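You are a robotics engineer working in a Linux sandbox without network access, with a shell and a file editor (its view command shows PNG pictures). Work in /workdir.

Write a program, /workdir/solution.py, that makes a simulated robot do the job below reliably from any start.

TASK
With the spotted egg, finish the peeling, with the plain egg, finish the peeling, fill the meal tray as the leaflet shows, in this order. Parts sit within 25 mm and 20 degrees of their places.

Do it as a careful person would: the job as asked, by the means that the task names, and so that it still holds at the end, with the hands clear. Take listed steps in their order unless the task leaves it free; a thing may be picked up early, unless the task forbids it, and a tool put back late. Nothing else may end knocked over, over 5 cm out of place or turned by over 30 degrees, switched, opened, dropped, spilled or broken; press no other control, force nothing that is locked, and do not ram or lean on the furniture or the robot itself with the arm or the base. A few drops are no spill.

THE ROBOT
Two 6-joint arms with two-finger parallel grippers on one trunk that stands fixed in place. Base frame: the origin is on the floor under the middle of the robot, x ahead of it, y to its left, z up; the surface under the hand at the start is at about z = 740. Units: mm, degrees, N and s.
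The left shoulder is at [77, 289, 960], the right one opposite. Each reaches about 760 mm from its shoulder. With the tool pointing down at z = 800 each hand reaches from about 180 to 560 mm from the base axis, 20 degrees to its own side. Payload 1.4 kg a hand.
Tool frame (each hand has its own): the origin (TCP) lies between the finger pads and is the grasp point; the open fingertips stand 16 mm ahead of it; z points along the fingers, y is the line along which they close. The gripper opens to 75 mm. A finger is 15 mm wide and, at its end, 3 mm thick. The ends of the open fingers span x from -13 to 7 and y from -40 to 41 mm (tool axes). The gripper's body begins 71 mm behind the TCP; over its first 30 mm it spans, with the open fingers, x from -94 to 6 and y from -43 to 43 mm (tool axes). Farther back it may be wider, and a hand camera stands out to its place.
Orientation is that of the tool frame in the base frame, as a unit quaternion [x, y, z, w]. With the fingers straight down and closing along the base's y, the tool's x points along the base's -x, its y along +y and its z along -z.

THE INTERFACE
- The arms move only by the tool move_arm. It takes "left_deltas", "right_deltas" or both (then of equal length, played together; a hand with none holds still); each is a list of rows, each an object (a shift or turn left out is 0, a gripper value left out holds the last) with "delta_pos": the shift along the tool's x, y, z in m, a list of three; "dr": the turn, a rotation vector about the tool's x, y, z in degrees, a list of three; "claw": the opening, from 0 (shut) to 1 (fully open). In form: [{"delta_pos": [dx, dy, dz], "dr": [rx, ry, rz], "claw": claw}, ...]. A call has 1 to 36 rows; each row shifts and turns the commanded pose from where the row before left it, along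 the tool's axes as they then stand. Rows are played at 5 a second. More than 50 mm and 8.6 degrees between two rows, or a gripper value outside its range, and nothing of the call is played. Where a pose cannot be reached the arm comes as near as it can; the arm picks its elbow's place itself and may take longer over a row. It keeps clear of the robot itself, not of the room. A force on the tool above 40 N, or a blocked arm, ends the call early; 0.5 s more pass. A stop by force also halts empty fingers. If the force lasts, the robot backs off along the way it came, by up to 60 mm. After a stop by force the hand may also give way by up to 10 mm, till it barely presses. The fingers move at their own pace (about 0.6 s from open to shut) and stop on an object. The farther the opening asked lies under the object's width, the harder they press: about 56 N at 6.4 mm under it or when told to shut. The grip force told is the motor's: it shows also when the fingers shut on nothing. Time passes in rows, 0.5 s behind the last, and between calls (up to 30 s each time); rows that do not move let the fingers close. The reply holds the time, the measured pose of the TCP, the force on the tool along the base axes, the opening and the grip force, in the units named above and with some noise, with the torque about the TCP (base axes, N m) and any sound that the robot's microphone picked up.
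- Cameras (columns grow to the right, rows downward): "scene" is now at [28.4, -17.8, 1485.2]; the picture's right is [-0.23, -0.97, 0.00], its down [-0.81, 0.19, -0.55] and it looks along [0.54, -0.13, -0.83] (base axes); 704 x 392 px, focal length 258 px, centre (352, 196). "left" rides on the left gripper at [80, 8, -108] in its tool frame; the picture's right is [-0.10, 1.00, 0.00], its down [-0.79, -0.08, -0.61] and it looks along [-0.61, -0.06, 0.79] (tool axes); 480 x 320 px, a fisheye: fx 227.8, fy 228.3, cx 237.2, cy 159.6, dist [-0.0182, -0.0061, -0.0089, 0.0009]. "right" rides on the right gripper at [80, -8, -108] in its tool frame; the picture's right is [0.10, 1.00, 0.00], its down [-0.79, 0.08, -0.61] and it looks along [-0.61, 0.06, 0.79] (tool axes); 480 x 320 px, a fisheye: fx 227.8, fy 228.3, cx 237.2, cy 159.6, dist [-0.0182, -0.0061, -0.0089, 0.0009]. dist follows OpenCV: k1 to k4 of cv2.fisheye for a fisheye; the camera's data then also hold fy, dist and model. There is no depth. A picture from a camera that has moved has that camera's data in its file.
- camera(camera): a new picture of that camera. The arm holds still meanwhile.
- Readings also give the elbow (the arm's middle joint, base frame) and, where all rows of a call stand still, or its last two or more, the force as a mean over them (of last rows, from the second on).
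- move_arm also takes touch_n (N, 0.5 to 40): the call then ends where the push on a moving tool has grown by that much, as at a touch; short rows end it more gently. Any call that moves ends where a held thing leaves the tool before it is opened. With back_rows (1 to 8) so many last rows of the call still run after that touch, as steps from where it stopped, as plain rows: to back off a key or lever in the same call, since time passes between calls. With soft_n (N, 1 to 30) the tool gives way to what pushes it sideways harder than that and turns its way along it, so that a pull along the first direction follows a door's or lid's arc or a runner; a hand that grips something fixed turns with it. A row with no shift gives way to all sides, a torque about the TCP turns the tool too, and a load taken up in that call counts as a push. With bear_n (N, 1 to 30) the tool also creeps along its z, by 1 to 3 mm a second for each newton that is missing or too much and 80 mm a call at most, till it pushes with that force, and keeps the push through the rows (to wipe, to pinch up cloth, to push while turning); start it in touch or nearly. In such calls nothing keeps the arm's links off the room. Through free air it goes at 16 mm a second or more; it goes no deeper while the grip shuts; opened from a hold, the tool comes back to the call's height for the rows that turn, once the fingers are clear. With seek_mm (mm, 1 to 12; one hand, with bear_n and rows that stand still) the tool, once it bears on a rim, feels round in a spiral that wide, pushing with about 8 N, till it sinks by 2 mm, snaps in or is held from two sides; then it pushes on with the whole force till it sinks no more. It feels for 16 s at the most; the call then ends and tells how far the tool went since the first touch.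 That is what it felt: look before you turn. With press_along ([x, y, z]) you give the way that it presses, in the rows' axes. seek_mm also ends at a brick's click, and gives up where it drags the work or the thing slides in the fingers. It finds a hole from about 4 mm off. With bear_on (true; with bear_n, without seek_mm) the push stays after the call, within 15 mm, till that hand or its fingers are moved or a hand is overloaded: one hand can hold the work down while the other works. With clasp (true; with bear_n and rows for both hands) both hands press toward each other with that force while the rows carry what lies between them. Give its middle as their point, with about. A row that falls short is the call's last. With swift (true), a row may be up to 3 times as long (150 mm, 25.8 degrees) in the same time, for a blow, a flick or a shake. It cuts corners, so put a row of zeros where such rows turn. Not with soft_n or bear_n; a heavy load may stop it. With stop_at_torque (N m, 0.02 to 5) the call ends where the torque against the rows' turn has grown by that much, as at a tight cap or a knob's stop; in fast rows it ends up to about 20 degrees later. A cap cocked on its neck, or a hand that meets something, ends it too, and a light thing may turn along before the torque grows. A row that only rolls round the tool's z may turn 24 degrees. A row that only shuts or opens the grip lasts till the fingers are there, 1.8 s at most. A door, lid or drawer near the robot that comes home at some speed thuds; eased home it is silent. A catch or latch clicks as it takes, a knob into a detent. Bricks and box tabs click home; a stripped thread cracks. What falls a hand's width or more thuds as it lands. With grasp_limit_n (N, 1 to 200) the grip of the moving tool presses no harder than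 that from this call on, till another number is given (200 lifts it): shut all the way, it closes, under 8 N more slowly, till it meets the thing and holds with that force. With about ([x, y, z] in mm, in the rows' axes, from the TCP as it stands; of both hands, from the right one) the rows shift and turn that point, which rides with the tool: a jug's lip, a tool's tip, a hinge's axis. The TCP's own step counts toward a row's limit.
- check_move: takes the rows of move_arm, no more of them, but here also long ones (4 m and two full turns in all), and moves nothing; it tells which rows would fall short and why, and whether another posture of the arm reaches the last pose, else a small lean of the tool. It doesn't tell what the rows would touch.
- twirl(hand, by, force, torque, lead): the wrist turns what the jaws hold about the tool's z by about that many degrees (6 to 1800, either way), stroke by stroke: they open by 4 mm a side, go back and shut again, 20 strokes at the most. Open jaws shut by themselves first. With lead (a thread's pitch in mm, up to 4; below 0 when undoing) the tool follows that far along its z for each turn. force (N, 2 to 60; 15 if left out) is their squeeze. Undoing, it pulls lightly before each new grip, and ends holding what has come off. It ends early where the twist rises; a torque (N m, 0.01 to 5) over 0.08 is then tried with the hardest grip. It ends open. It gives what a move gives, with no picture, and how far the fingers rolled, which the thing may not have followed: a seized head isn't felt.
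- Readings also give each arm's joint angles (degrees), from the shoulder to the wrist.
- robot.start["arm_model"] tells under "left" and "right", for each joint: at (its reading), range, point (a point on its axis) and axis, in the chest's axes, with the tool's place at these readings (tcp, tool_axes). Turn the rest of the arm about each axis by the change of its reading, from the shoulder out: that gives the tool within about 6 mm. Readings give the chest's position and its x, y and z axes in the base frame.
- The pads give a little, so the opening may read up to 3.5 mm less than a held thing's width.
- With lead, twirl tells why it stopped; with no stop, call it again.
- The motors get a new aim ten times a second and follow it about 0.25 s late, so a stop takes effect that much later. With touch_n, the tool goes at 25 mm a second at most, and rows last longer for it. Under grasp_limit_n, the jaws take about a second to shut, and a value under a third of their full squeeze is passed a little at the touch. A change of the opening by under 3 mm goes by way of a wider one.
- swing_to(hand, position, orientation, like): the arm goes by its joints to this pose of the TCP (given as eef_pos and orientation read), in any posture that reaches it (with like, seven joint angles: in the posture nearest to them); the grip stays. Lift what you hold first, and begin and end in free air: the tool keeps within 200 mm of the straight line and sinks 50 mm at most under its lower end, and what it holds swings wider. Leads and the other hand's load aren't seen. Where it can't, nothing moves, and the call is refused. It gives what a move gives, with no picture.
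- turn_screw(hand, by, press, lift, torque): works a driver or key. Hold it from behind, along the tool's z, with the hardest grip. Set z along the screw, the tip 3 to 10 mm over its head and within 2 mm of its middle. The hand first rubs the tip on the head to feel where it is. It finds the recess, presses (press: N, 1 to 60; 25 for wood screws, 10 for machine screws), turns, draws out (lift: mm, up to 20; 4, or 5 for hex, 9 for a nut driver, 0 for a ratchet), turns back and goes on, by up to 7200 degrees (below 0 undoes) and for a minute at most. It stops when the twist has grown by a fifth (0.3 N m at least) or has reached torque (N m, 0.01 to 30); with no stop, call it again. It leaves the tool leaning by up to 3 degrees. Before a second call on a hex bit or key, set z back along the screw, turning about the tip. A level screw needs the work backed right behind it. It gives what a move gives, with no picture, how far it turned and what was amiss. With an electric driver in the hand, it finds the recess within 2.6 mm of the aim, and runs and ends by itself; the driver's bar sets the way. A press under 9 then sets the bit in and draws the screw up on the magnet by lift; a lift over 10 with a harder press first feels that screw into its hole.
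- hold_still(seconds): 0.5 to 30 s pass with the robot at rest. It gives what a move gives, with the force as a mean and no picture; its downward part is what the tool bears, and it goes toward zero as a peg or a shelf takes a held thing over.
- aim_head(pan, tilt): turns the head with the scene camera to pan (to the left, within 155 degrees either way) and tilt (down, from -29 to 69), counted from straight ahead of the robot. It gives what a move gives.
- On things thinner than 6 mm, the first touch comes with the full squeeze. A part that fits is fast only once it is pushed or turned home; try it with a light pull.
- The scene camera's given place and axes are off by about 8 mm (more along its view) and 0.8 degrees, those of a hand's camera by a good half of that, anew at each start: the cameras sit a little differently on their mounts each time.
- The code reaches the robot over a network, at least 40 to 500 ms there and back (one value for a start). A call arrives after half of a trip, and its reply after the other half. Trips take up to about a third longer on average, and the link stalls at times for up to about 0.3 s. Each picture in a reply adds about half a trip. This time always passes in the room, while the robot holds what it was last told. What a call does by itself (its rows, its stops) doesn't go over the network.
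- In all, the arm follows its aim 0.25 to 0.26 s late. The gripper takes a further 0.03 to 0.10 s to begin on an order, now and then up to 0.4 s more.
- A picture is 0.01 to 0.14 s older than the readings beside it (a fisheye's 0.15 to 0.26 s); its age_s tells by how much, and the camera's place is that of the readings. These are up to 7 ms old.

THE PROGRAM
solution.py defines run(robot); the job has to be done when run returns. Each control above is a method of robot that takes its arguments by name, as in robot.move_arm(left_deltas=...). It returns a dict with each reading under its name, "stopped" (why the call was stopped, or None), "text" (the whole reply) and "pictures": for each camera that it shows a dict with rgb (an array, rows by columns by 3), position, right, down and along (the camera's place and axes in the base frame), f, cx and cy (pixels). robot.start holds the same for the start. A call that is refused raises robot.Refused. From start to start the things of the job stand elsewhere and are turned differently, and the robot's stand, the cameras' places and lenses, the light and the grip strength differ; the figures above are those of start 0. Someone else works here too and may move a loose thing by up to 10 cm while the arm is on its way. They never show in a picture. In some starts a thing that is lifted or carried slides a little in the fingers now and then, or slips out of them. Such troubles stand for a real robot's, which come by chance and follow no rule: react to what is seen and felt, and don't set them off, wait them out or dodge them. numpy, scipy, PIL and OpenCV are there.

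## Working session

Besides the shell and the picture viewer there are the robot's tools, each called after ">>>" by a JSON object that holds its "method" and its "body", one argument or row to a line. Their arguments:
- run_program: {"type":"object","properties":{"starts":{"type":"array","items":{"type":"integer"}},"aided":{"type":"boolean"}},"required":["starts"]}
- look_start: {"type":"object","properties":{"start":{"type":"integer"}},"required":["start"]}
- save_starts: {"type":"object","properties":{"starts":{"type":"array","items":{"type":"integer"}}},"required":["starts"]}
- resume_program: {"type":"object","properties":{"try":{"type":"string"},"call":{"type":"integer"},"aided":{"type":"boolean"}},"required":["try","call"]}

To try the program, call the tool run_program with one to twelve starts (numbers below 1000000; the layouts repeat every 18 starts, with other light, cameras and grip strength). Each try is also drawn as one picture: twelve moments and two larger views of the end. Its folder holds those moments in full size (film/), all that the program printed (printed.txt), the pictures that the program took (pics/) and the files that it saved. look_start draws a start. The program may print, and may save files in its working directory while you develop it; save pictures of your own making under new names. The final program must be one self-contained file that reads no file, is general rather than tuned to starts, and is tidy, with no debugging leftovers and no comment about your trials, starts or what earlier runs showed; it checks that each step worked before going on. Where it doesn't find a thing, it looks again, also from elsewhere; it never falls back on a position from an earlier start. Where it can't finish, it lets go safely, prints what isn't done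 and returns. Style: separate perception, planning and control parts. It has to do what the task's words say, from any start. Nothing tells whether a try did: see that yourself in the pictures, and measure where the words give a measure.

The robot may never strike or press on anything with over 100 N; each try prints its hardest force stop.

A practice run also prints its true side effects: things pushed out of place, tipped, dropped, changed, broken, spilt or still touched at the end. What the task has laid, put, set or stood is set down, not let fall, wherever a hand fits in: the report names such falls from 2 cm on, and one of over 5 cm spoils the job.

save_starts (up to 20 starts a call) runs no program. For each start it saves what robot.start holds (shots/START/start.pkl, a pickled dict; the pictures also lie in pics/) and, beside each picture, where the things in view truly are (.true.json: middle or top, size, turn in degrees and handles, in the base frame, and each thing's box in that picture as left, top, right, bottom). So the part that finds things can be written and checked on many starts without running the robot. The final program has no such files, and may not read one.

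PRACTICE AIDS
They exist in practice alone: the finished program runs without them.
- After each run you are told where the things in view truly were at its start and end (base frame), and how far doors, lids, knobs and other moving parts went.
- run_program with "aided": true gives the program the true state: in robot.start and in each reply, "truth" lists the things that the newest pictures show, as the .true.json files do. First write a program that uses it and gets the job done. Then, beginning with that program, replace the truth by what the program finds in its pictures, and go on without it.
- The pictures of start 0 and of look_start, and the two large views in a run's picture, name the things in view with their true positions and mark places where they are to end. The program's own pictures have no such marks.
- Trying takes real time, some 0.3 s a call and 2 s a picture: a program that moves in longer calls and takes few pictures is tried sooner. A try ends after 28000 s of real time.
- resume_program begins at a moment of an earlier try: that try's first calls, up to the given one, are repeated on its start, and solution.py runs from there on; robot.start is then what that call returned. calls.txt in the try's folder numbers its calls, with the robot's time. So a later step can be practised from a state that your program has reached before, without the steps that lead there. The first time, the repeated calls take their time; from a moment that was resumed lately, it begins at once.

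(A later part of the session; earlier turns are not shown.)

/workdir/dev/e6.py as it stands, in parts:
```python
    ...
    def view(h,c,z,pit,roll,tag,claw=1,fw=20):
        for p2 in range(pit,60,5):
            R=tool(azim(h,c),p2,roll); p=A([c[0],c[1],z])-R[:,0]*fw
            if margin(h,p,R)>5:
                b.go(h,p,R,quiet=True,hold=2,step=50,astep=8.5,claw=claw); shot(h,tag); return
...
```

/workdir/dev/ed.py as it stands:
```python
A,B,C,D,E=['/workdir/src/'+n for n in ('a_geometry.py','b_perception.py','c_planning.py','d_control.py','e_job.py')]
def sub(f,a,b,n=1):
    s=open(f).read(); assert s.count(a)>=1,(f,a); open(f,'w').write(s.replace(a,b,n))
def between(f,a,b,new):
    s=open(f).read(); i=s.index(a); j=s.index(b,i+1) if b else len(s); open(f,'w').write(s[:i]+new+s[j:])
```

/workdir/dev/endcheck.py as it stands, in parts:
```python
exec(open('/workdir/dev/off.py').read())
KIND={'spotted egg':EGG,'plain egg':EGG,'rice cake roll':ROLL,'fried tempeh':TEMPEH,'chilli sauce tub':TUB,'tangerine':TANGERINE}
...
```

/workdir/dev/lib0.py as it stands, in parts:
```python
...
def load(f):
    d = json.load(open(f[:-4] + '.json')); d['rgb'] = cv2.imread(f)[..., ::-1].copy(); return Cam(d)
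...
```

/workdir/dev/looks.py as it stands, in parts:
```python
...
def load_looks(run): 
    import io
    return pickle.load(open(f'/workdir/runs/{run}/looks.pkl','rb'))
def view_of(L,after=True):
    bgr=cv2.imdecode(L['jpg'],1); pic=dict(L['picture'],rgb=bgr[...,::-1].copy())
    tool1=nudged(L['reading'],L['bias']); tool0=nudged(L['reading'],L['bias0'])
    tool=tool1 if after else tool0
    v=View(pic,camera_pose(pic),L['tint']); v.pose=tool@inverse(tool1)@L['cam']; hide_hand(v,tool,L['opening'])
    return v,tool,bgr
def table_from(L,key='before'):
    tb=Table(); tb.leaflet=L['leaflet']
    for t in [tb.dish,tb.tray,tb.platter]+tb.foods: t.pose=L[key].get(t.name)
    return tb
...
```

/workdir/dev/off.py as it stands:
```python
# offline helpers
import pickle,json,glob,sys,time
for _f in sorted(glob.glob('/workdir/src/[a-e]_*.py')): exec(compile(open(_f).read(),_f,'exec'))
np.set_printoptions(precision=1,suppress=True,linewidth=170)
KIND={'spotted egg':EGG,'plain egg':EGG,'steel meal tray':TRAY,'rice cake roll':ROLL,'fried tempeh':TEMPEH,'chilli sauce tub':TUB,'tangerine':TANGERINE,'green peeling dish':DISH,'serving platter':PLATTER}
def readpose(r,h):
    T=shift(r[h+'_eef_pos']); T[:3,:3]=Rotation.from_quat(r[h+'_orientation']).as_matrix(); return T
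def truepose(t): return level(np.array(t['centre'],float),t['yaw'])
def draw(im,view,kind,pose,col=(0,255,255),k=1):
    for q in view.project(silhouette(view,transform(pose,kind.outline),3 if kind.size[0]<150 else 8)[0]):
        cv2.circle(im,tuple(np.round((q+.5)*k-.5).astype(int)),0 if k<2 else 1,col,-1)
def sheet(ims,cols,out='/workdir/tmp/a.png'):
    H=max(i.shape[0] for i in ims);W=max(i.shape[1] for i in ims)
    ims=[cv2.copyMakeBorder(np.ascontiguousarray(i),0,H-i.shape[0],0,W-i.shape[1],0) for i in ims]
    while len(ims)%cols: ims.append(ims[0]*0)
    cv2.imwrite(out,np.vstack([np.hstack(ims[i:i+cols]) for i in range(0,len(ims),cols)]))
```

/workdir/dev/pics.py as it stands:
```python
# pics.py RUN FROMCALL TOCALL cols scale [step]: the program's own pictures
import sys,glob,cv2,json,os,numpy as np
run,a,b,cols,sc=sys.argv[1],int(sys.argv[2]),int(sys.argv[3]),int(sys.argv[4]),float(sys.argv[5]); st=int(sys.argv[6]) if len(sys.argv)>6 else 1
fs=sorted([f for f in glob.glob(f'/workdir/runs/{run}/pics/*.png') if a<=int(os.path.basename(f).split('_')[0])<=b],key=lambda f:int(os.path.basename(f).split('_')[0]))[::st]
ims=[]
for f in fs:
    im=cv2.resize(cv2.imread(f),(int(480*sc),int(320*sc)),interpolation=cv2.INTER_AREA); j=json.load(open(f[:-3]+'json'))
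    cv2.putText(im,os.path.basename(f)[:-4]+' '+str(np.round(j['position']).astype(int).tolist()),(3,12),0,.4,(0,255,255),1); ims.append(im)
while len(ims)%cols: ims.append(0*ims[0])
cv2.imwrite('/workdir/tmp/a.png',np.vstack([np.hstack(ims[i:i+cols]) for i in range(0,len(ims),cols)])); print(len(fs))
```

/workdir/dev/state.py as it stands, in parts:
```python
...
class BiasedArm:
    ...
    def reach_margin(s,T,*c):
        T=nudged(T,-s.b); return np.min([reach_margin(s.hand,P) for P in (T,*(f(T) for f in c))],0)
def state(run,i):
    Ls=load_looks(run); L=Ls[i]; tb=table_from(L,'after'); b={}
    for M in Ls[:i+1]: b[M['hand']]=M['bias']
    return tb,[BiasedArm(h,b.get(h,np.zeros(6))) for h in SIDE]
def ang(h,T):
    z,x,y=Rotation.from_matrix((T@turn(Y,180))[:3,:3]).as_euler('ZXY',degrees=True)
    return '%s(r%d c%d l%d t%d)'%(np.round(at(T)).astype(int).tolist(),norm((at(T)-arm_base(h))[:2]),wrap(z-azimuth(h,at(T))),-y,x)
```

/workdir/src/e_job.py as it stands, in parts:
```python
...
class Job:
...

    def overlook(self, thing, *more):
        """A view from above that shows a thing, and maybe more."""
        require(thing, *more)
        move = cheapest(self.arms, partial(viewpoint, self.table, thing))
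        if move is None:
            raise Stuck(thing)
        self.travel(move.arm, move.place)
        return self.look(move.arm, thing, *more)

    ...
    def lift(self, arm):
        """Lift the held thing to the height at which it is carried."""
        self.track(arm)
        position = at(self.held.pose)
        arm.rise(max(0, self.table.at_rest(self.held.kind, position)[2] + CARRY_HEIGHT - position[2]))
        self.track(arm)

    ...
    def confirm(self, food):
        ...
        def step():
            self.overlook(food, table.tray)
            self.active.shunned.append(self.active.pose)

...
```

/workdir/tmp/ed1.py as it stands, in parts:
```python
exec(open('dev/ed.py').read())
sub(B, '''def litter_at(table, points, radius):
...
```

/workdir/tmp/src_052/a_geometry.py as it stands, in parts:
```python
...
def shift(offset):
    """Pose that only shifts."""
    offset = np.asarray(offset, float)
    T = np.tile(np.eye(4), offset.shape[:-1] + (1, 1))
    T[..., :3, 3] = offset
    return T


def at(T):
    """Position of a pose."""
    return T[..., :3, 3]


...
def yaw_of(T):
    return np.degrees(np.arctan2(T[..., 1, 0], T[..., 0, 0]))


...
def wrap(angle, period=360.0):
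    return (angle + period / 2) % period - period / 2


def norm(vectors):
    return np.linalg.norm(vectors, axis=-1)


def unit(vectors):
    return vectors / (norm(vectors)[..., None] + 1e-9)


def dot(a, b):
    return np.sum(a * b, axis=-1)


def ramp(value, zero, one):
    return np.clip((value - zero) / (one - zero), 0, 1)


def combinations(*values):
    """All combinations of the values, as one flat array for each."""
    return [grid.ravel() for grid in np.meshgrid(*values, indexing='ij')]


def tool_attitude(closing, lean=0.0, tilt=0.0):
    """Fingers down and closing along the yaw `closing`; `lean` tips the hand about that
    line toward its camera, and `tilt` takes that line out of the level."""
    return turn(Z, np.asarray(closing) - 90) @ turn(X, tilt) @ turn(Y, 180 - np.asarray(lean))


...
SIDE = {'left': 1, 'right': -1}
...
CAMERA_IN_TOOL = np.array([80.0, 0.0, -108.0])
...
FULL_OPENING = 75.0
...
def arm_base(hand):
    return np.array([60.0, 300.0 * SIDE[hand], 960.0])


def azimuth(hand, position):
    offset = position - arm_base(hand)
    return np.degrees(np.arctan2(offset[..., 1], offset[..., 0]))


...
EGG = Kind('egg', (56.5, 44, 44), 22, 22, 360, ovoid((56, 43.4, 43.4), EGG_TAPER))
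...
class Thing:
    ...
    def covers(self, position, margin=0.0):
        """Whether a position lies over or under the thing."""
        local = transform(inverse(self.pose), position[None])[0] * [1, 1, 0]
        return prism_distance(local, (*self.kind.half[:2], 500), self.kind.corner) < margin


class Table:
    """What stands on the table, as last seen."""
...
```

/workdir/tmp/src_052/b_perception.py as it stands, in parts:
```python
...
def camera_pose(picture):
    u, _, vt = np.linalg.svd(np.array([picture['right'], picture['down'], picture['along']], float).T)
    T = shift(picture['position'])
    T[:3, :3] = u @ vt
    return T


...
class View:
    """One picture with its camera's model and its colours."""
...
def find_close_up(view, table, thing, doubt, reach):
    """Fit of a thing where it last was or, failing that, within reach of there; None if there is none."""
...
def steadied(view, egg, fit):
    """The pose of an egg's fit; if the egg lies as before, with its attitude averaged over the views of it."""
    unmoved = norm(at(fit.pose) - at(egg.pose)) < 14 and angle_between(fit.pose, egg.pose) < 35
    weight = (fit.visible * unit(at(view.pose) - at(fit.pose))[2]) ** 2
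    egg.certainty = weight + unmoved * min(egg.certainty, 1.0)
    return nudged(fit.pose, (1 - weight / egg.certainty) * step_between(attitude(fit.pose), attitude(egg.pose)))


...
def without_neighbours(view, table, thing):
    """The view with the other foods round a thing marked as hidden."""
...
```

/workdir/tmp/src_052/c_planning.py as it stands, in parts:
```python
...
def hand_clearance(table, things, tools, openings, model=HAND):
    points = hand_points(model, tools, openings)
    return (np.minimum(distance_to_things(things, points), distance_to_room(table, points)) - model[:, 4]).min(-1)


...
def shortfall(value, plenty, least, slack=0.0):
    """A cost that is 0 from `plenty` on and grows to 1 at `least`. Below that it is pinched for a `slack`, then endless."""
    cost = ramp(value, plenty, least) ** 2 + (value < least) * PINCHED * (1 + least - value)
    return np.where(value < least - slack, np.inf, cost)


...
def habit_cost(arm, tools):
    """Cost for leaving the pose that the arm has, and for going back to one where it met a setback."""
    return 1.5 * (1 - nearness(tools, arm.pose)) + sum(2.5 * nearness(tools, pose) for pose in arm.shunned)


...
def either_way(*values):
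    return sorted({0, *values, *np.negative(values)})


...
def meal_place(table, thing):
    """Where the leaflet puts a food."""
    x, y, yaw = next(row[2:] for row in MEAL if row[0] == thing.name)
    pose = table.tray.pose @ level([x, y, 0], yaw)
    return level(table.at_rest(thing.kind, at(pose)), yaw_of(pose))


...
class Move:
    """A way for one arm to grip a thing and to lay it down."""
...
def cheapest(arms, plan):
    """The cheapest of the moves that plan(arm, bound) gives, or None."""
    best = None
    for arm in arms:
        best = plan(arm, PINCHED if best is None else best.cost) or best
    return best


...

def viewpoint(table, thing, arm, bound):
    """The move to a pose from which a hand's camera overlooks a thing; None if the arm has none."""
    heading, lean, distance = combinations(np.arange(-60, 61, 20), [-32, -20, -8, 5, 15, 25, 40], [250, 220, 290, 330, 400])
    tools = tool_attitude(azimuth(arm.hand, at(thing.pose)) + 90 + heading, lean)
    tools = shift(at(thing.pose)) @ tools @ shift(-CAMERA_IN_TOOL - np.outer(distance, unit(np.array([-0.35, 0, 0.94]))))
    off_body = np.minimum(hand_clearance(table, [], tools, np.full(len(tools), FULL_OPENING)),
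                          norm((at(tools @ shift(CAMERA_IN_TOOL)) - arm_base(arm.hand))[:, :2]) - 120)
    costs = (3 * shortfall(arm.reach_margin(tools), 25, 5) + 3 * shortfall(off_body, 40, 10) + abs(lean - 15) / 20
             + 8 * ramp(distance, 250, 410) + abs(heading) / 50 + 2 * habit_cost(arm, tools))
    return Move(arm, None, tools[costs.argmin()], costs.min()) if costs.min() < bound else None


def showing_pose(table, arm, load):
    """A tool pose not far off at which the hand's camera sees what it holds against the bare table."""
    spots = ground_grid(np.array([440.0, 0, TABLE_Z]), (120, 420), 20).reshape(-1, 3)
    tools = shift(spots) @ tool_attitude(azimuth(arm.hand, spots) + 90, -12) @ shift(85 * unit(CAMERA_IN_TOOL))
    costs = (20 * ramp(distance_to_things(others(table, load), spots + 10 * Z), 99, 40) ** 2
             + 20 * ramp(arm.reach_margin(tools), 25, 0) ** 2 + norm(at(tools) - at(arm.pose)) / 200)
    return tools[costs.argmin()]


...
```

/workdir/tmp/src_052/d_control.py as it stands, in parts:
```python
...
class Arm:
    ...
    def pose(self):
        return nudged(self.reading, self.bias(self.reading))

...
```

```bash
cd /workdir; cat > dev/eggtraybench.py <<'EOF'
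import sys,glob,re,pickle
args=sys.argv[1:]; sys.argv=sys.argv[:1]
exec(open('/workdir/dev/looks.py').read())
def fits(L):
    v,tool,bgr=view_of(L); tb=table_from(L,'after'); tr={t['name']:t for t in L['truth']}
    for e in tb.eggs: e.peeled=True
    for e in tb.eggs:
        if e.name not in L['shown'] or e.name not in tr or not tb.tray.covers(at(e.pose)): continue
        after=e.pose; e.pose=L['before'][e.name]
        fit=find_close_up(without_neighbours(v,tb,e),tb,e,(0.3,0.3),40); e.pose=after
        if fit is None: continue
        t=tr[e.name]; ray=at(v.pose)-at(fit.pose); tt=tr.get('steel meal tray')
        terr=wrap(yaw_of(tb.tray.pose)-tt['yaw']) if tt else 0
        yield dict(run=L['run'],i=L['i'],final=L['final'],egg=e.name,err=wrap(yaw_of(fit.pose)-t['yaw'],180)-terr,avg=wrap(yaw_of(after)-t['yaw'],180)-terr,terr=terr,dist=norm(ray),elev=np.degrees(np.arcsin(unit(ray)[2])),
            across=abs(wrap(np.degrees(np.arctan2(ray[1],ray[0]))-t['yaw'],180)),vis=fit.visible,agr=fit.agreeing,tilt=t['tilt'],pitch=np.degrees(np.arcsin(fit.pose[2,0])),pose=fit.pose,L=L)
if __name__=='__main__':
    R=[r for L in pickle.load(open('tmp/eggtray.pkl','rb')) for r in fits(L)]
    pickle.dump(R,open('tmp/eggtrayfits.pkl','wb'))
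    g=lambda k,s=lambda r:True: np.array([r[k] for r in R if s(r)])
    def st(n,s):
        e=g('err',s); 
        if len(e): print('%-22s n%3d mean %5.1f rms %5.1f med %4.1f | avg rms %4.1f'%(n,len(e),e.mean(),np.sqrt(np.mean(e**2)),np.median(abs(e)),np.sqrt(np.mean(g('avg',s)**2))))
    st('all',lambda r:True); st('final',lambda r:r['final']); print('tray err rms',np.sqrt(np.mean(g('terr')**2)))
    for k,b in dict(dist=[0,150,190,225,260,500],elev=[0,40,55,65,75,91],across=[0,30,60,91],vis=[0,.6,.75,.9,1.1],agr=[0,.6,.75,.9,1.1],tilt=[0,20,40,60,181]).items():
        for a,c in zip(b,b[1:]): st(f'{k} {a}-{c}',lambda r:a<=r[k]<c)
EOF
python dev/eggtraybench.py
```

```text
all                    n324 mean   0.7 rms   7.9 med  3.0 | avg rms  6.2
final                  n144 mean   0.9 rms   7.9 med  2.7 | avg rms  6.1
tray err rms 1.9827443994561627
dist 0-150             n 15 mean   5.2 rms   8.3 med  6.0 | avg rms 10.7
dist 150-190           n 75 mean   1.1 rms   9.6 med  3.6 | avg rms  5.9
dist 190-225           n101 mean  -0.5 rms   5.1 med  2.5 | avg rms  4.9
dist 225-260           n 86 mean   1.5 rms   9.2 med  2.8 | avg rms  6.8
dist 260-500           n 47 mean  -0.4 rms   6.7 med  3.2 | avg rms  5.6
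elev 0-40              n 55 mean  -2.2 rms  10.1 med  4.9 | avg rms  7.1
elev 40-55             n191 mean   1.1 rms   7.5 med  3.3 | avg rms  6.4
elev 55-65             n 47 mean   2.1 rms   8.6 med  2.1 | avg rms  5.8
elev 65-75             n 17 mean   0.8 rms   3.2 med  1.6 | avg rms  3.2
elev 75-91             n 14 mean   1.2 rms   2.3 med  2.0 | avg rms  2.7
across 0-30            n 71 mean   3.8 rms   9.3 med  3.2 | avg rms  6.1
across 30-60           n148 mean  -0.2 rms   8.6 med  3.3 | avg rms  7.1
across 60-91           n105 mean  -0.2 rms   5.3 med  2.4 | avg rms  4.5
vis 0-0.6              n 50 mean  -1.8 rms  13.8 med  3.8 | avg rms  9.3
vis 0.6-0.75           n 97 mean   0.7 rms   7.7 med  2.9 | avg rms  6.6
vis 0.75-0.9           n112 mean   0.8 rms   5.5 med  2.8 | avg rms  4.4
vis 0.9-1.1            n 65 mean   2.3 rms   4.5 med  2.8 | avg rms  5.1
agr 0-0.6              n  3 mean  17.3 rms  32.2 med  2.9 | avg rms 18.6
agr 0.6-0.75           n  8 mean  -0.5 rms   5.7 med  2.8 | avg rms  5.1
agr 0.75-0.9           n 91 mean   1.5 rms   8.7 med  2.8 | avg rms  6.6
agr 0.9-1.1            n222 mean   0.1 rms   6.6 med  3.1 | avg rms  5.7
tilt 0-20              n134 mean   0.8 rms   6.7 med  2.4 | avg rms  5.0
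tilt 20-40             n140 mean   1.3 rms   7.1 med  3.2 | avg rms  6.0
tilt 40-60             n  7 mean  -4.3 rms   4.8 med  3.9 | avg rms  4.3
tilt 60-181            n 43 mean  -0.9 rms  12.6 med  4.8 | avg rms  9.5
```

```bash
cd /workdir; sed -n '/^def tool_attitude/,/^$/p' src/*.py; sed -n '/^def habit_cost/,/^$/p' src/*.py; sed -n '/^def posture_cost/,/^$/p' src/*.py; sed -n '/def reach_margin/,/^$/p' src/*.py; sed -n '/^def shortfall/,/^$/p' src/*.py; sed -n '/^def cheapest/,/^$/p' src/*.py; sed -n '/^def plan_path/,/^# ---/p' src/c_planning.py; cat dev/viewprobe.py dev/state.py; grep -n "CAMERA_IN_TOOL =" src/*.py
```

```text
def tool_attitude(closing, lean=0.0, tilt=0.0):
    """Fingers down and closing along the yaw `closing`; `lean` tips the hand about that
    line toward its camera, and `tilt` takes that line out of the level."""
    return turn(Z, np.asarray(closing) - 90) @ turn(X, tilt) @ turn(Y, 180 - np.asarray(lean))

def habit_cost(arm, tools):
    """Cost for leaving the pose that the arm has, and for going back to one where it met a setback."""
    return 1.5 * (1 - nearness(tools, arm.pose)) + sum(2.5 * nearness(tools, pose) for pose in arm.shunned)

def posture_cost(arm, tools):
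    """Cost of working at these poses: for slanting, and for coming near the end of the arm's reach."""
    lean, tilt = np.degrees(np.arcsin(tools[..., 2, :2].clip(-1, 1))).T * [[-1], [1]]
    margin = arm.reach_margin(tools, lifted, raised)
    return ((lean - 5) / 35) ** 2 + (tilt / 25) ** 2 + 3 * shortfall(margin, 18, 2, 1.5) + habit_cost(arm, tools)

def reach_margin(hand, T):
    """How far a tool pose lies inside the arm's reach: the least of mm and degrees to spare."""
    q, spare = joints(hand, T)
    return np.minimum(spare, np.minimum(q - JOINT_LIMITS[:, 0], JOINT_LIMITS[:, 1] - q).min(-1))

    def reach_margin(self, tools, *changes):
        """The least margin of tool poses, and of those that the changes make of them."""
        tools = nudged(tools, -self.bias(tools))
        return np.min([reach_margin(self.hand, poses) for poses in (tools, *(change(tools) for change in changes))], 0)

def shortfall(value, plenty, least, slack=0.0):
    """A cost that is 0 from `plenty` on and grows to 1 at `least`. Below that it is pinched for a `slack`, then endless."""
    cost = ramp(value, plenty, least) ** 2 + (value < least) * PINCHED * (1 + least - value)
    return np.where(value < least - slack, np.inf, cost)

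def cheapest(arms, plan):
    """The cheapest of the moves that plan(arm, bound) gives, or None."""
    best = None
    for arm in arms:
        best = plan(arm, PINCHED if best is None else best.cost) or best
    return best

def plan_path(table, arm, goal, opening, load=None):
    """Rows from the arm's pose to a goal, over the things between, and no higher than need be.
    `load` is the thing in the hand. The farther out the hand is, the more it sways off its path."""
    things, pace = others(table, load), 45 if load is None else 30

    def clearance(tools):
        room = hand_clearance(table, things, tools, np.full(len(tools), opening))
        if load is not None:
            points = np.vstack([ring_round(load.kind, height) for height in (1, 8, load.kind.half[2])])
            points = transform(tools @ inverse(arm.pose) @ levelled(load.pose), points)
            room = np.minimum(room, np.minimum(distance_to_things(things, points), distance_to_room(table, points)).min(-1))
        return room

    first, last = waypoint(arm.hand, arm.pose), waypoint(arm.hand, goal)
    ends = np.stack([arm.pose, goal])
    end_room, spare = clearance(ends), min(5.0, arm.reach_margin(ends).min()) - 0.5
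    detours = zip(*combinations([0, 15, 35, 65, 110, 170], [0, 40, 100, 180, UPRIGHT]))
    options = []
    for rise, pull in sorted(detours, key=lambda detour: detour[0] + detour[1] / 4):
        a, b = (np.r_[end[:2], max(end[2], min(first[2], last[2]) + rise), end[3:]] for end in (first, last))
        upright = np.array([(a[0] + b[0]) / 2, 450, max(a[2], b[2]), 0, 0, 10])
        across = [(a, upright, 0), (upright, b, 0)] if pull == UPRIGHT else [(a, b, pull)]
        rows = np.vstack([arc(arm.hand, *leg, pace) for leg in ((first, a, 0), *across, (b, last, 0))
                          if norm(leg[1] - leg[0]) > 0.01] or [goal[None]])
        sway = 23 + 15 * ramp(norm((at(rows) - arm_base(arm.hand))[:, :2]), 450, 610)
        needed = np.min(end_room[:, None] - 2 + 0.3 * norm(at(rows) - at(ends)[:, None]), 0).clip(max=sway)
        lack = max(0, np.max(needed - clearance(rows))) + 3 * max(0, spare - arm.reach_margin(rows).min())
        if lack == 0:
            return rows
        options.append((lack, len(options), rows))
    return min(options)[2]

def run(robot):
    job = Job(_Robot(robot)); table = job.table
    job.persist(job.find_all, lambda: table.things == table.everything, 1)
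    for x in (205, 245, 300):
        for y in (-520, -400, -300, -200, -100, 0, 100, 200, 300, 400, 520):
            th = Thing('x', TUB, level([x, y, 755], 0))
            move = cheapest(job.arms, partial(viewpoint, table, th))
            if move is None:
                print(x, y, 'none'); continue
            try:
                job.travel(move.arm, move.place); r = 'ok'
            except Setback as e:
                r = str(e)
            print(x, y, _ang(move.arm.hand, move.place), '%.1f' % move.cost, 'room %.0f' % hand_clearance(table, [], move.place[None], np.array([75.]))[0], r)
exec(open('/workdir/dev/looks.py').read())
class BiasedArm:
    def __init__(s,h,bias=np.zeros(6)): s.hand=h; s.shunned=[]; s.b=bias; s.pose=parking(h)
    def reach_margin(s,T,*c):
        T=nudged(T,-s.b); return np.min([reach_margin(s.hand,P) for P in (T,*(f(T) for f in c))],0)
def state(run,i):
    Ls=load_looks(run); L=Ls[i]; tb=table_from(L,'after'); b={}
    for M in Ls[:i+1]: b[M['hand']]=M['bias']
    return tb,[BiasedArm(h,b.get(h,np.zeros(6))) for h in SIDE]
def ang(h,T):
    z,x,y=Rotation.from_matrix((T@turn(Y,180))[:3,:3]).as_euler('ZXY',degrees=True)
    return '%s(r%d c%d l%d t%d)'%(np.round(at(T)).astype(int).tolist(),norm((at(T)-arm_base(h))[:2]),wrap(z-azimuth(h,at(T))),-y,x)
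src/a_geometry.py:132:CAMERA_IN_TOOL = np.array([80.0, 0.0, -108.0])
```

```bash
cd /workdir; cat > dev/steep.py <<'EOF'
import sys
sys.argv=sys.argv[:1]
exec(open('/workdir/dev/state.py').read())
def vp(table, thing, arm, bound, H, T, B, A=(20.4,), D=(250,220,290)):
    heading, lean, tilt, a, b, distance = combinations(H, [-32, -26,-20,-14, -8,-2, 5, 15, 25, 40], T, A, B, D)
    tools = tool_attitude(azimuth(arm.hand, at(thing.pose)) + 90 + heading, lean, tilt)
    d=unit(np.c_[-np.tan(np.radians(a)),np.tan(np.radians(b)),np.ones(len(a))])
    tools = shift(at(thing.pose)) @ tools @ shift(-CAMERA_IN_TOOL - distance[:,None]*d)
    el=np.degrees(np.arcsin(unit(at(tools@shift(CAMERA_IN_TOOL))-at(thing.pose))[:,2]))
    costs = 3 * shortfall(arm.reach_margin(tools), 25, 5) + (90-el)/10+abs(heading)/100+abs(tilt)/50+abs(b)/30
    k=costs.argmin()
    return Move(arm, (el[k],heading[k],lean[k],tilt[k],a[k],b[k],distance[k]), tools[k], costs.min()) if costs.min() < bound else None
arms=[BiasedArm(h) for h in SIDE]
for s in range(18):
    tr=[t for t in json.load(open(f'shots/{s}/pics/000_scene.true.json'))['things'] if t['name']=='steel meal tray'][0]
    tb=Table(); tb.tray.pose=truepose(tr); out=[]
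    for e in tb.eggs:
        e.pose=meal_place(tb,e); out.append(str(at(e.pose)[:2].round().astype(int).tolist()))
        for H,T,B,A in [(np.arange(-60,61,20),[0],[0],[20.4]),(np.arange(-100,101,20),[0],[0],[20.4]),(np.arange(-100,101,20),[0,-15,15,-30,30],[0,-15,15,-30,30],[14,20.4])]:
            m=cheapest(arms,lambda a,b:vp(tb,e,a,b,H,T,B,A)); out.append('%.0f'%m.grasp[0])
        out.append(m.arm.hand[0]+str([int(x) for x in m.grasp[1:]]))
    print(s,*out)
EOF
python dev/steep.py; grep -n "JOINT_LIMITS =" -A2 src/*.py
```

```text
0 [349, -53] 72 90 90 r[-80, -14, 0, 14, 0, 220] [398, -51] 65 90 90 r[-100, -14, 0, 14, 0, 220]
1 [341, -24] 72 90 90 r[80, -14, 0, 14, 0, 220] [390, -27] 65 90 90 r[-100, -14, 0, 14, 0, 220]
2 [647, -81] 45 45 74 r[100, -8, -30, 14, 15, 250] [598, -78] 45 45 75 r[-100, -14, 15, 14, 0, 250]
3 [552, -49] 55 55 89 r[-100, -14, 30, 14, -30, 220] [503, -56] 55 90 90 r[-100, -14, 15, 14, -15, 250]
4 [466, 21] 55 90 90 l[-100, -20, 0, 20, 0, 220] [515, 27] 55 55 90 l[-100, -14, 15, 14, -15, 220]
5 [440, 112] 65 90 90 l[-100, -14, 0, 14, 0, 220] [446, 63] 65 90 90 l[-100, -14, 0, 14, 0, 220]
6 [436, 84] 65 90 90 l[-100, -14, 0, 14, 0, 220] [484, 97] 65 90 90 l[-100, -20, 0, 20, 0, 220]
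7 [503, -129] 65 90 90 r[-100, -20, 0, 20, 0, 220] [454, -125] 65 90 90 r[-100, -14, 0, 14, 0, 220]
8 [472, 86] 65 90 90 l[-100, -20, 0, 20, 0, 220] [519, 70] 55 90 90 l[-100, -14, 15, 14, -15, 250]
9 [503, -45] 55 90 90 r[-100, -14, 15, 14, -15, 250] [454, -45] 65 90 90 r[-100, -20, 0, 20, 0, 220]
10 [499, 22] 55 90 90 l[-100, -14, 15, 14, -15, 220] [490, -27] 55 90 90 r[-100, -14, 15, 14, -15, 250]
11 [438, 29] 65 90 90 l[100, -20, 0, 20, 0, 220] [487, 32] 55 90 90 l[-100, -14, 15, 14, -15, 250]
12 [667, -52] 30 30 60 r[-100, -14, 30, 14, 0, 290] [618, -48] 45 45 75 r[-100, -14, 30, 14, -15, 290]
13 [571, 110] 55 55 89 l[-100, -14, 30, 14, -30, 250] [571, 61] 45 45 75 l[-100, -14, 15, 14, 0, 290]
14 [528, 4] 55 55 89 l[-100, -14, 30, 14, -30, 220] [533, -45] 55 55 89 r[100, -20, -15, 20, 15, 220]
15 [578, 106] 55 55 89 l[-100, -14, 30, 14, -30, 220] [581, 57] 45 45 75 l[-100, -14, 15, 14, 0, 250]
16 [544, -107] 55 55 90 r[-100, -14, 15, 14, -15, 220] [500, -128] 65 90 90 r[-100, -20, 0, 20, 0, 220]
17 [600, 44] 45 45 74 l[100, -8, -15, 14, 0, 220] [597, -5] 45 45 75 r[-100, -14, 30, 14, -15, 290]
src/a_geometry.py:133:JOINT_LIMITS = np.array([[-140, 140], [-88, 118], [2, 175], [-88, 88], [-88, 88], [-118, 118]], float)
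src/a_geometry.py-134-FULL_OPENING = 75.0
src/a_geometry.py-135-FINGERTIP = 16.0
```

```bash
cd /workdir; cat > dev/eggdishbench.py <<'EOF'
import sys,glob,re,pickle
sys.argv=sys.argv[:1]
exec(open('/workdir/dev/looks.py').read())
R=[]
for f in sorted(glob.glob('runs/052*/trace.txt')+glob.glob('runs/047*/trace.txt')+glob.glob('runs/043_start4*/trace.txt')):
    run=f[5:-10]; Ls=load_looks(run)
    for i,L in enumerate(Ls):
        if not L['truth'] or not any('egg' in n for n in L['shown']): continue
        v,tool,bgr=view_of(L); tb=table_from(L,'after'); tr={t['name']:t for t in L['truth']}
        for e in tb.eggs:
            if e.name not in L['shown'] or e.name not in tr or tb.tray.covers(at(e.pose)): continue
            after=e.pose; e.pose=L['before'][e.name]
            fit=find_close_up(without_neighbours(v,tb,e),tb,e,(0.3,0.3),40); e.pose=after
            if fit is None: continue
            t=tr[e.name]; ray=at(v.pose)-at(fit.pose)
            R.append((np.degrees(np.arcsin(unit(ray)[2])),fit.visible,wrap(yaw_of(fit.pose)-t['yaw'],180),np.degrees(np.arccos(np.clip(fit.pose[2, :3] @ [0, -.375, .927], -1, 1))) - t['tilt']))
R=np.array(R)
b=[0,35,45,55,65,75,91]
for a,c in zip(b,b[1:]):
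    s=R[(R[:,0]>=a)&(R[:,0]<c)]; print(a,c,len(s),'yaw rms %.1f med %.1f | tilt rms %.1f med %.1f'%(np.sqrt(np.mean(s[:,2]**2)),np.median(abs(s[:,2])),np.sqrt(np.mean(s[:,3]**2)),np.median(abs(s[:,3]))))
EOF
time python dev/eggdishbench.py
```

```text
0 35 70 yaw rms 10.2 med 3.9 | tilt rms 25.1 med 22.6
35 45 133 yaw rms 8.1 med 2.6 | tilt rms 23.5 med 23.6
45 55 190 yaw rms 5.9 med 3.3 | tilt rms 23.4 med 23.1
55 65 237 yaw rms 6.3 med 2.7 | tilt rms 22.1 med 22.6
65 75 136 yaw rms 6.2 med 2.7 | tilt rms 22.8 med 22.8
75 91 134 yaw rms 3.5 med 1.6 | tilt rms 22.4 med 22.5
real	5m15.491s
user	5m12.296s
sys	0m2.785s
```

```bash
cd /workdir; sed -n '/^def nearness/,/^$/p' src/*.py; sed -n '/^def either_way/,/^$/p' src/*.py; grep -n "^PINCHED" src/*.py; python - <<'EOF'
exec(open('dev/ed.py').read())
between(C,'def viewpoint(','def showing_pose(','''def best_view(table, arm, tools, costs, bound):
    """The move to the cheapest of some poses to look from; None if the arm has none."""
    off_body = np.minimum(hand_clearance(table, [], tools, np.full(len(tools), FULL_OPENING)),
                          norm((at(tools @ shift(CAMERA_IN_TOOL)) - arm_base(arm.hand))[:, :2]) - 120)
    costs = costs + 3 * shortfall(arm.reach_margin(tools), 25, 5) + 3 * shortfall(off_body, 40, 10) + 2 * habit_cost(arm, tools)
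    return Move(arm, None, tools[costs.argmin()], costs.min()) if costs.min() < bound else None


def viewpoint(table, thing, arm, bound):
    """The move to a pose from which a hand's camera overlooks a thing."""
    heading, lean, distance = combinations(np.arange(-60, 61, 20), [-32, -20, -8, 5, 15, 25, 40], [250, 220, 290, 330, 400])
    tools = tool_attitude(azimuth(arm.hand, at(thing.pose)) + 90 + heading, lean)
    tools = shift(at(thing.pose)) @ tools @ shift(-CAMERA_IN_TOOL - np.outer(distance, SIGHT))
    return best_view(table, arm, tools, abs(lean - 15) / 20 + 8 * ramp(distance, 250, 410) + abs(heading) / 50, bound)


def top_view(table, egg, arm, bound):
    """Like viewpoint, but from as steeply above as can be, since an egg's direction shows best that way."""
    heading, lean, tilt, aside, distance = combinations(np.arange(-100, 101, 20), np.arange(-20, 41, 6), either_way(15, 30),
                                                        either_way(0.25, 0.5), [220, 250, 290])
    sights = unit(SIGHT + np.outer(aside, Y))
    tools = tool_attitude(azimuth(arm.hand, at(egg.pose)) + 90 + heading, lean, tilt)
    tools = shift(at(egg.pose)) @ tools @ shift(-CAMERA_IN_TOOL - distance[:, None] * sights)
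    slant = np.degrees(np.arccos(-dot(tools[:, 2, :3], sights).clip(-1, 1)))
    costs = (slant / 15) ** 2 + abs(heading) / 100 + abs(tilt) / 50 + 2 * abs(aside) + distance / 100
    return best_view(table, arm, tools, costs, bound)


''')
sub(B,"weight = (fit.visible * unit(at(view.pose) - at(fit.pose))[2]) ** 2","weight = fit.visible ** 2 * unit(at(view.pose) - at(fit.pose))[2] ** 6")
sub(B,"""with its attitude averaged over the views of it.\"\"\"""","""with its attitude averaged over the views of it.
    Steep views count the most.\"\"\"""")
sub(E,'''    def overlook(self, thing, *more):''','''    def overlook(self, thing, *more, plan=viewpoint):''')
sub(E,'partial(viewpoint, self.table, thing))','partial(plan, self.table, thing))')
EOF
grep -n "^# ----" src/c_planning.py; sed -n '/^# -* .*\(moving\|paths\|looking\)/,+12p' src/c_planning.py
```

```text
def nearness(tools, pose):
    """1 for tool poses that lie over or under a pose and are turned like it, falling to 0 for others."""
    return ramp(norm((at(tools) - at(pose))[..., :2]), 80, 10) * ramp(angle_between(tools, pose), 40, 0)

def either_way(*values):
    return sorted({0, *values, *np.negative(values)})

src/c_planning.py:9:PINCHED = 100.0         # a move that costs this much is too tight to begin, though one that is under way goes on
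13:# ---------------------------------------------------------------- clearance
131:# ---------------------------------------------------------------- grasps
256:# ---------------------------------------------------------------- places
418:# ---------------------------------------------------------------- far things
530:# ---------------------------------------------------------------- peeling
608:# ---------------------------------------------------------------- paths
# ---------------------------------------------------------------- paths

UPRIGHT = 999   # in place of a pull: the way leads through an upright pose near the arm's base


def parking(hand):
    """A tool pose beside the work, out of the way of the other arm and of the scene camera."""
    return shift([260, 470 * SIDE[hand], 980]) @ tool_attitude(90 + 35 * SIDE[hand])


def best_view(table, arm, tools, costs, bound):
    """The move to the cheapest of some poses to look from; None if the arm has none."""
    off_body = np.minimum(hand_clearance(table, [], tools, np.full(len(tools), FULL_OPENING)),
```

```bash
cd /workdir; python - <<'EOF'
exec(open('dev/ed.py').read())
sub(C,"""near the arm's base

""","""near the arm's base
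SIGHT = unit(np.array([-0.35, 0, 0.94]))    # the way from a hand's camera to what it looks at, clear of the fingers

""")
sub(E,"            self.overlook(food, table.tray)\n","            self.overlook(food, table.tray, plan=top_view if food.kind is EGG else viewpoint)\n")
EOF
cat > dev/steep.py <<'EOF'
import sys
sys.argv=sys.argv[:1]
exec(open('/workdir/dev/state.py').read())
arms=[BiasedArm(h) for h in SIDE]
for s in range(18):
    tr=[t for t in json.load(open(f'shots/{s}/pics/000_scene.true.json'))['things'] if t['name']=='steel meal tray'][0]
    tb=Table(); tb.tray.pose=truepose(tr); out=[]; t0=time.process_time()
    for e in tb.eggs:
        e.pose=meal_place(tb,e); out.append(str(at(e.pose)[:2].round().astype(int).tolist()))
        m=cheapest(arms,partial(top_view,tb,e)); cam=at(m.place@shift(CAMERA_IN_TOOL))-at(e.pose)
        out+=[m.arm.hand[0]+ang(m.arm.hand,m.place),'el%.0f'%np.degrees(np.arcsin(unit(cam)[2])),'m%.0f'%m.arm.reach_margin(m.place[None])[0]]
    print(s,*out,'cpu%.1f'%(time.process_time()-t0))
EOF
python dev/steep.py
```

```text
0 [349, -53] r[377, -76, 857](r388 c-74 l-19 t0) el90 m21 [398, -51] r[372, -26, 857](r415 c95 l-19 t0) el90 m30 cpu0.8
1 [341, -24] l[364, 5, 857](r423 c95 l-19 t0) el90 m29 [390, -27] r[408, -59, 857](r423 c-95 l-19 t0) el90 m29 cpu0.7
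2 [647, -81] r[654, -108, 868](r624 c-97 l-13 t29) el73 m19 [598, -78] r[558, -60, 854](r553 c96 l-19 t-14) el75 m29 cpu0.7
3 [552, -49] r[540, -91, 854](r523 c-96 l-19 t14) el75 m33 [503, -56] r[503, -9, 861](r529 c95 l-19 t-14) el89 m34 cpu0.7
4 [466, 21] l[440, -5, 857](r487 c-95 l-19 t0) el90 m17 [515, 27] l[513, -20, 861](r554 c-95 l-19 t15) el89 m24 cpu0.7
5 [440, 112] l[418, 82, 857](r418 c-95 l-19 t0) el90 m30 [446, 63] l[422, 36, 857](r448 c-95 l-19 t0) el90 m25 cpu0.7
6 [436, 84] l[413, 55, 857](r429 c-95 l-19 t0) el90 m28 [484, 97] l[494, 132, 857](r464 c95 l-19 t0) el90 m22 cpu0.6
7 [503, -129] r[510, -165, 857](r469 c-95 l-19 t0) el90 m21 [454, -125] r[433, -94, 857](r426 c95 l-19 t0) el90 m29 cpu0.6
8 [472, 86] l[450, 57, 857](r459 c-95 l-19 t0) el90 m23 [519, 70] l[521, 22, 861](r538 c-95 l-19 t14) el89 m33 cpu0.5
9 [503, -45] r[543, -70, 861](r535 c-95 l-19 t14) el89 m34 [454, -45] r[468, -78, 857](r464 c-95 l-19 t0) el90 m22 cpu0.5
10 [499, 22] l[496, -25, 861](r543 c-95 l-19 t15) el89 m33 [490, -27] r[532, -49, 861](r534 c-95 l-19 t14) el89 m34 cpu0.5
11 [438, 29] l[412, 3, 857](r460 c-95 l-20 t0) el90 m23 [487, 32] l[529, 55, 861](r528 c95 l-19 t-14) el89 m34 cpu0.6
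12 [667, -52] r[630, -97, 844](r604 c-97 l-19 t29) el60 m30 [618, -48] r[631, -82, 865](r610 c-96 l-19 t29) el74 m26 cpu0.6
13 [571, 110] l[532, 90, 854](r516 c-96 l-19 t15) el75 m33 [571, 61] l[530, 44, 854](r535 c-96 l-19 t14) el75 m32 cpu0.7
14 [528, 4] l[486, -7, 854](r525 c-96 l-19 t15) el75 m33 [533, -45] r[539, -5, 864](r562 c96 l-13 t-14) el84 m20 cpu0.7
15 [578, 106] l[540, 86, 854](r525 c-96 l-19 t14) el75 m33 [581, 57] l[541, 40, 854](r546 c-96 l-19 t15) el75 m32 cpu0.7
16 [544, -107] r[581, -137, 861](r545 c-95 l-19 t14) el89 m32 [500, -128] r[481, -97, 857](r467 c95 l-19 t0) el90 m22 cpu0.8
17 [600, 44] l[584, 76, 857](r569 c97 l-13 t-14) el74 m17 [597, -5] r[612, -39, 865](r611 c-96 l-19 t29) el74 m26 cpu0.7
```

```bash
cd /workdir; ls runs/053_start233/pics | grep png | tr '\n' ' ' | sed 's/.png//g'; python dev/pics.py 053_start233 270 530 7 0.55
```

```text
000_left 000_right 000_scene 005_scene 009_left 013_left 019_left 033_left 049_left 065_left 069_left 079_left 083_left 089_left 098_left 112_left 116_left 126_left 130_left 134_left 169_left 173_left 177_left 189_left 203_left 206_left 215_left 218_left 223_left 232_left 235_left 248_left 261_left 265_left 268_left 275_left 279_left 282_left 289_left 297_left 300_left 305_left 314_left 322_left 326_left 329_left 356_left 360_right 365_left 371_left 381_left 385_left 389_left 392_left 400_left 404_left 409_left 417_left 421_left 429_left 436_left 440_left 448_left 451_left 460_left 464_right 467_right 473_right 480_right 490_right 495_left 498_left 502_left 512_left 515_left 524_left 530_left 534_left 542_left 545_left 549_left 560_left 564_right 567_right 570_right 581_right 589_right 592_right 596_right 604_right 608_right 611_right 615_right 631_right 639_right 643_right 648_right 656_right 665_right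 668_right 672_right 682_right 690_right 695_right 698_right 702_right 710_right 719_right 722_right 726_right 736_right 744_right 748_left 751_left 754_left 758_right 761_right 42
```

View /workdir/tmp/a.png

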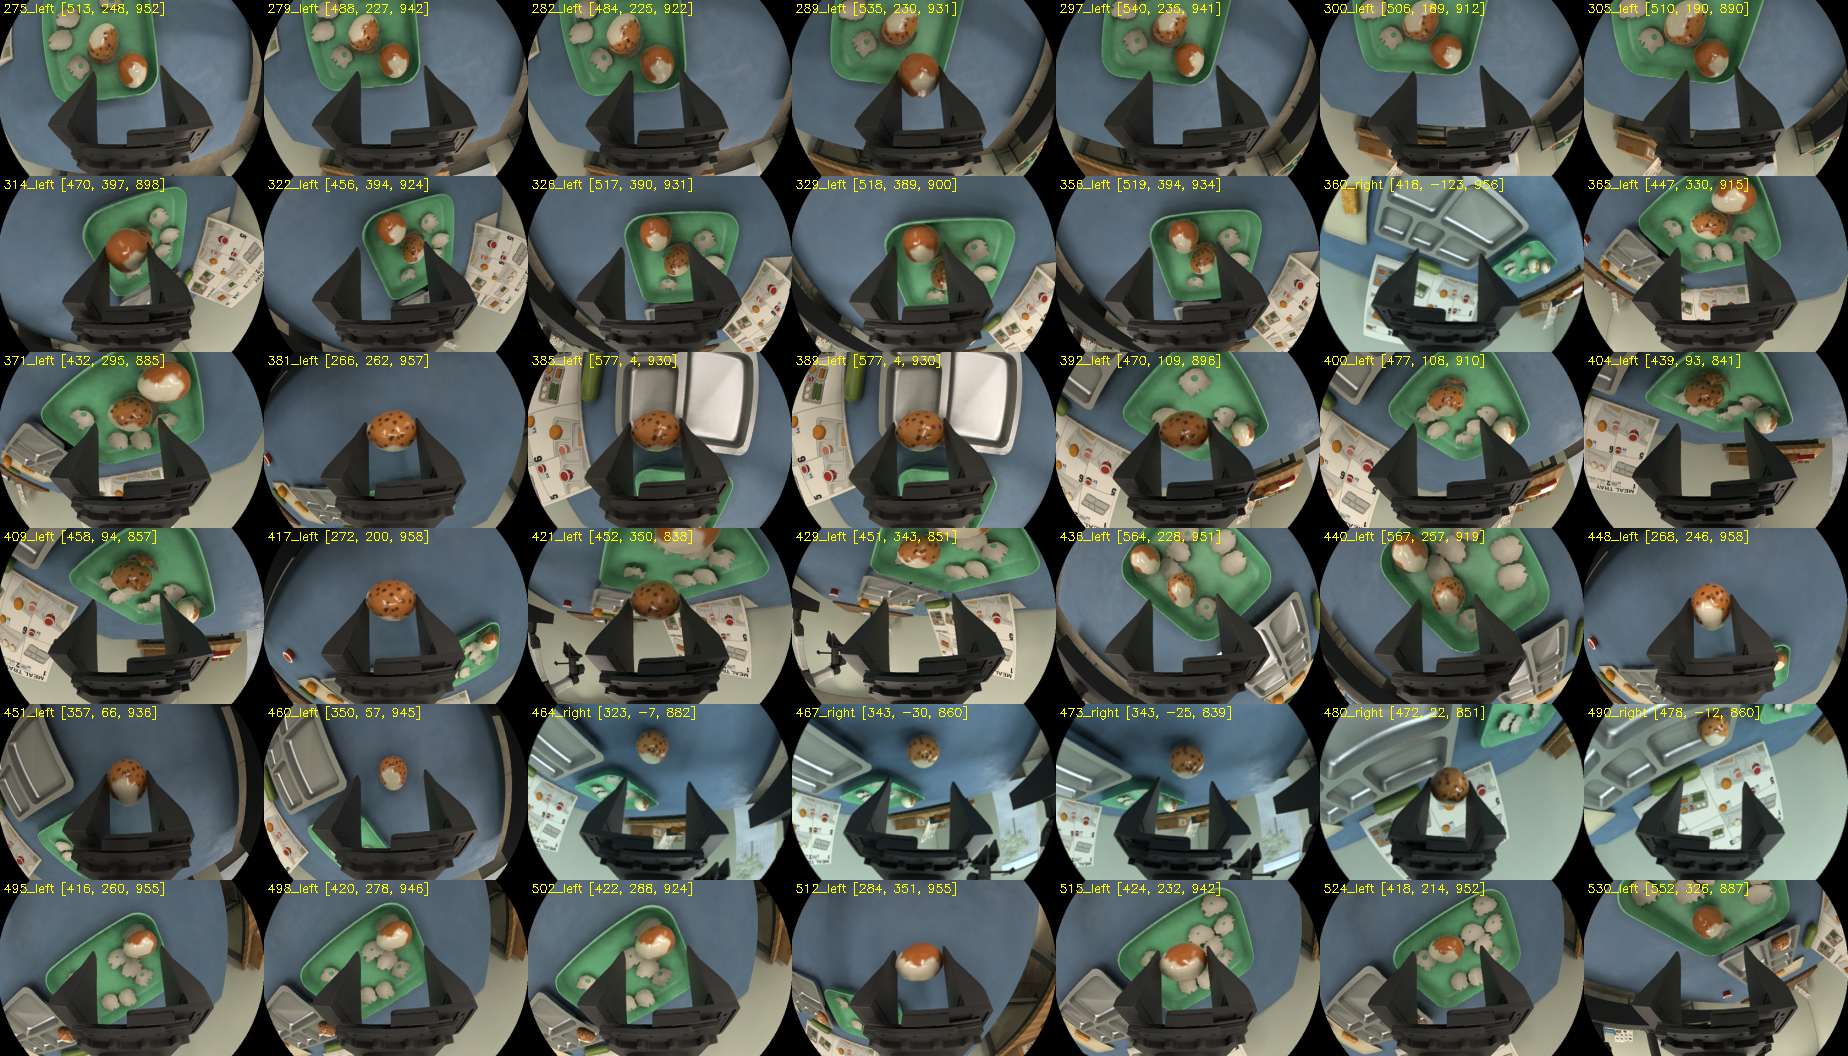

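```bash
cd /workdir; python - <<'EOF'
exec(open('dev/off.py').read())
import os
def load(run,n):
    j=json.load(open(f'runs/{run}/pics/{n}.json')); rgb=cv2.imread(f'runs/{run}/pics/{n}.png')[...,::-1].copy(); p=dict(j,rgb=rgb); return View(p,camera_pose(p)),rgb
c=[]
for f in sorted(glob.glob('runs/053_start240/pics/*left.json')):
    j=json.load(open(f)); 
    if j['position'][0]<330 and j['position'][2]>935 and not f.endswith('000_left.json'): c.append(('053_start240',os.path.basename(f)[:-5]))
print(c)
a,b=[],[]
for run,n in [('053_start233','381_left'),('053_start233','417_left'),('053_start233','512_left')]+c[:3]:
    v,rgb=load(run,n); im=cv2.resize(rgb[60:230,150:320,::-1],None,fx=1.8,fy=1.8,interpolation=cv2.INTER_CUBIC); cv2.putText(im,n,(3,14),0,.5,(255,255,255),1); a.append(im)
    m=(np.clip((v.blue-v.red),0,.6)/.6*255).astype(np.uint8); m=np.dstack([m,m,m]); m[(v.blue-v.red)<.15]=(0,0,255); m[~v.seen]=0
    b.append(cv2.resize(m[60:230,150:320],None,fx=1.8,fy=1.8,interpolation=cv2.INTER_NEAREST))
sheet(a+b,len(a))
EOF
```

```text
[('053_start240', '295_left'), ('053_start240', '324_left'), ('053_start240', '354_left'), ('053_start240', '544_left')]
```

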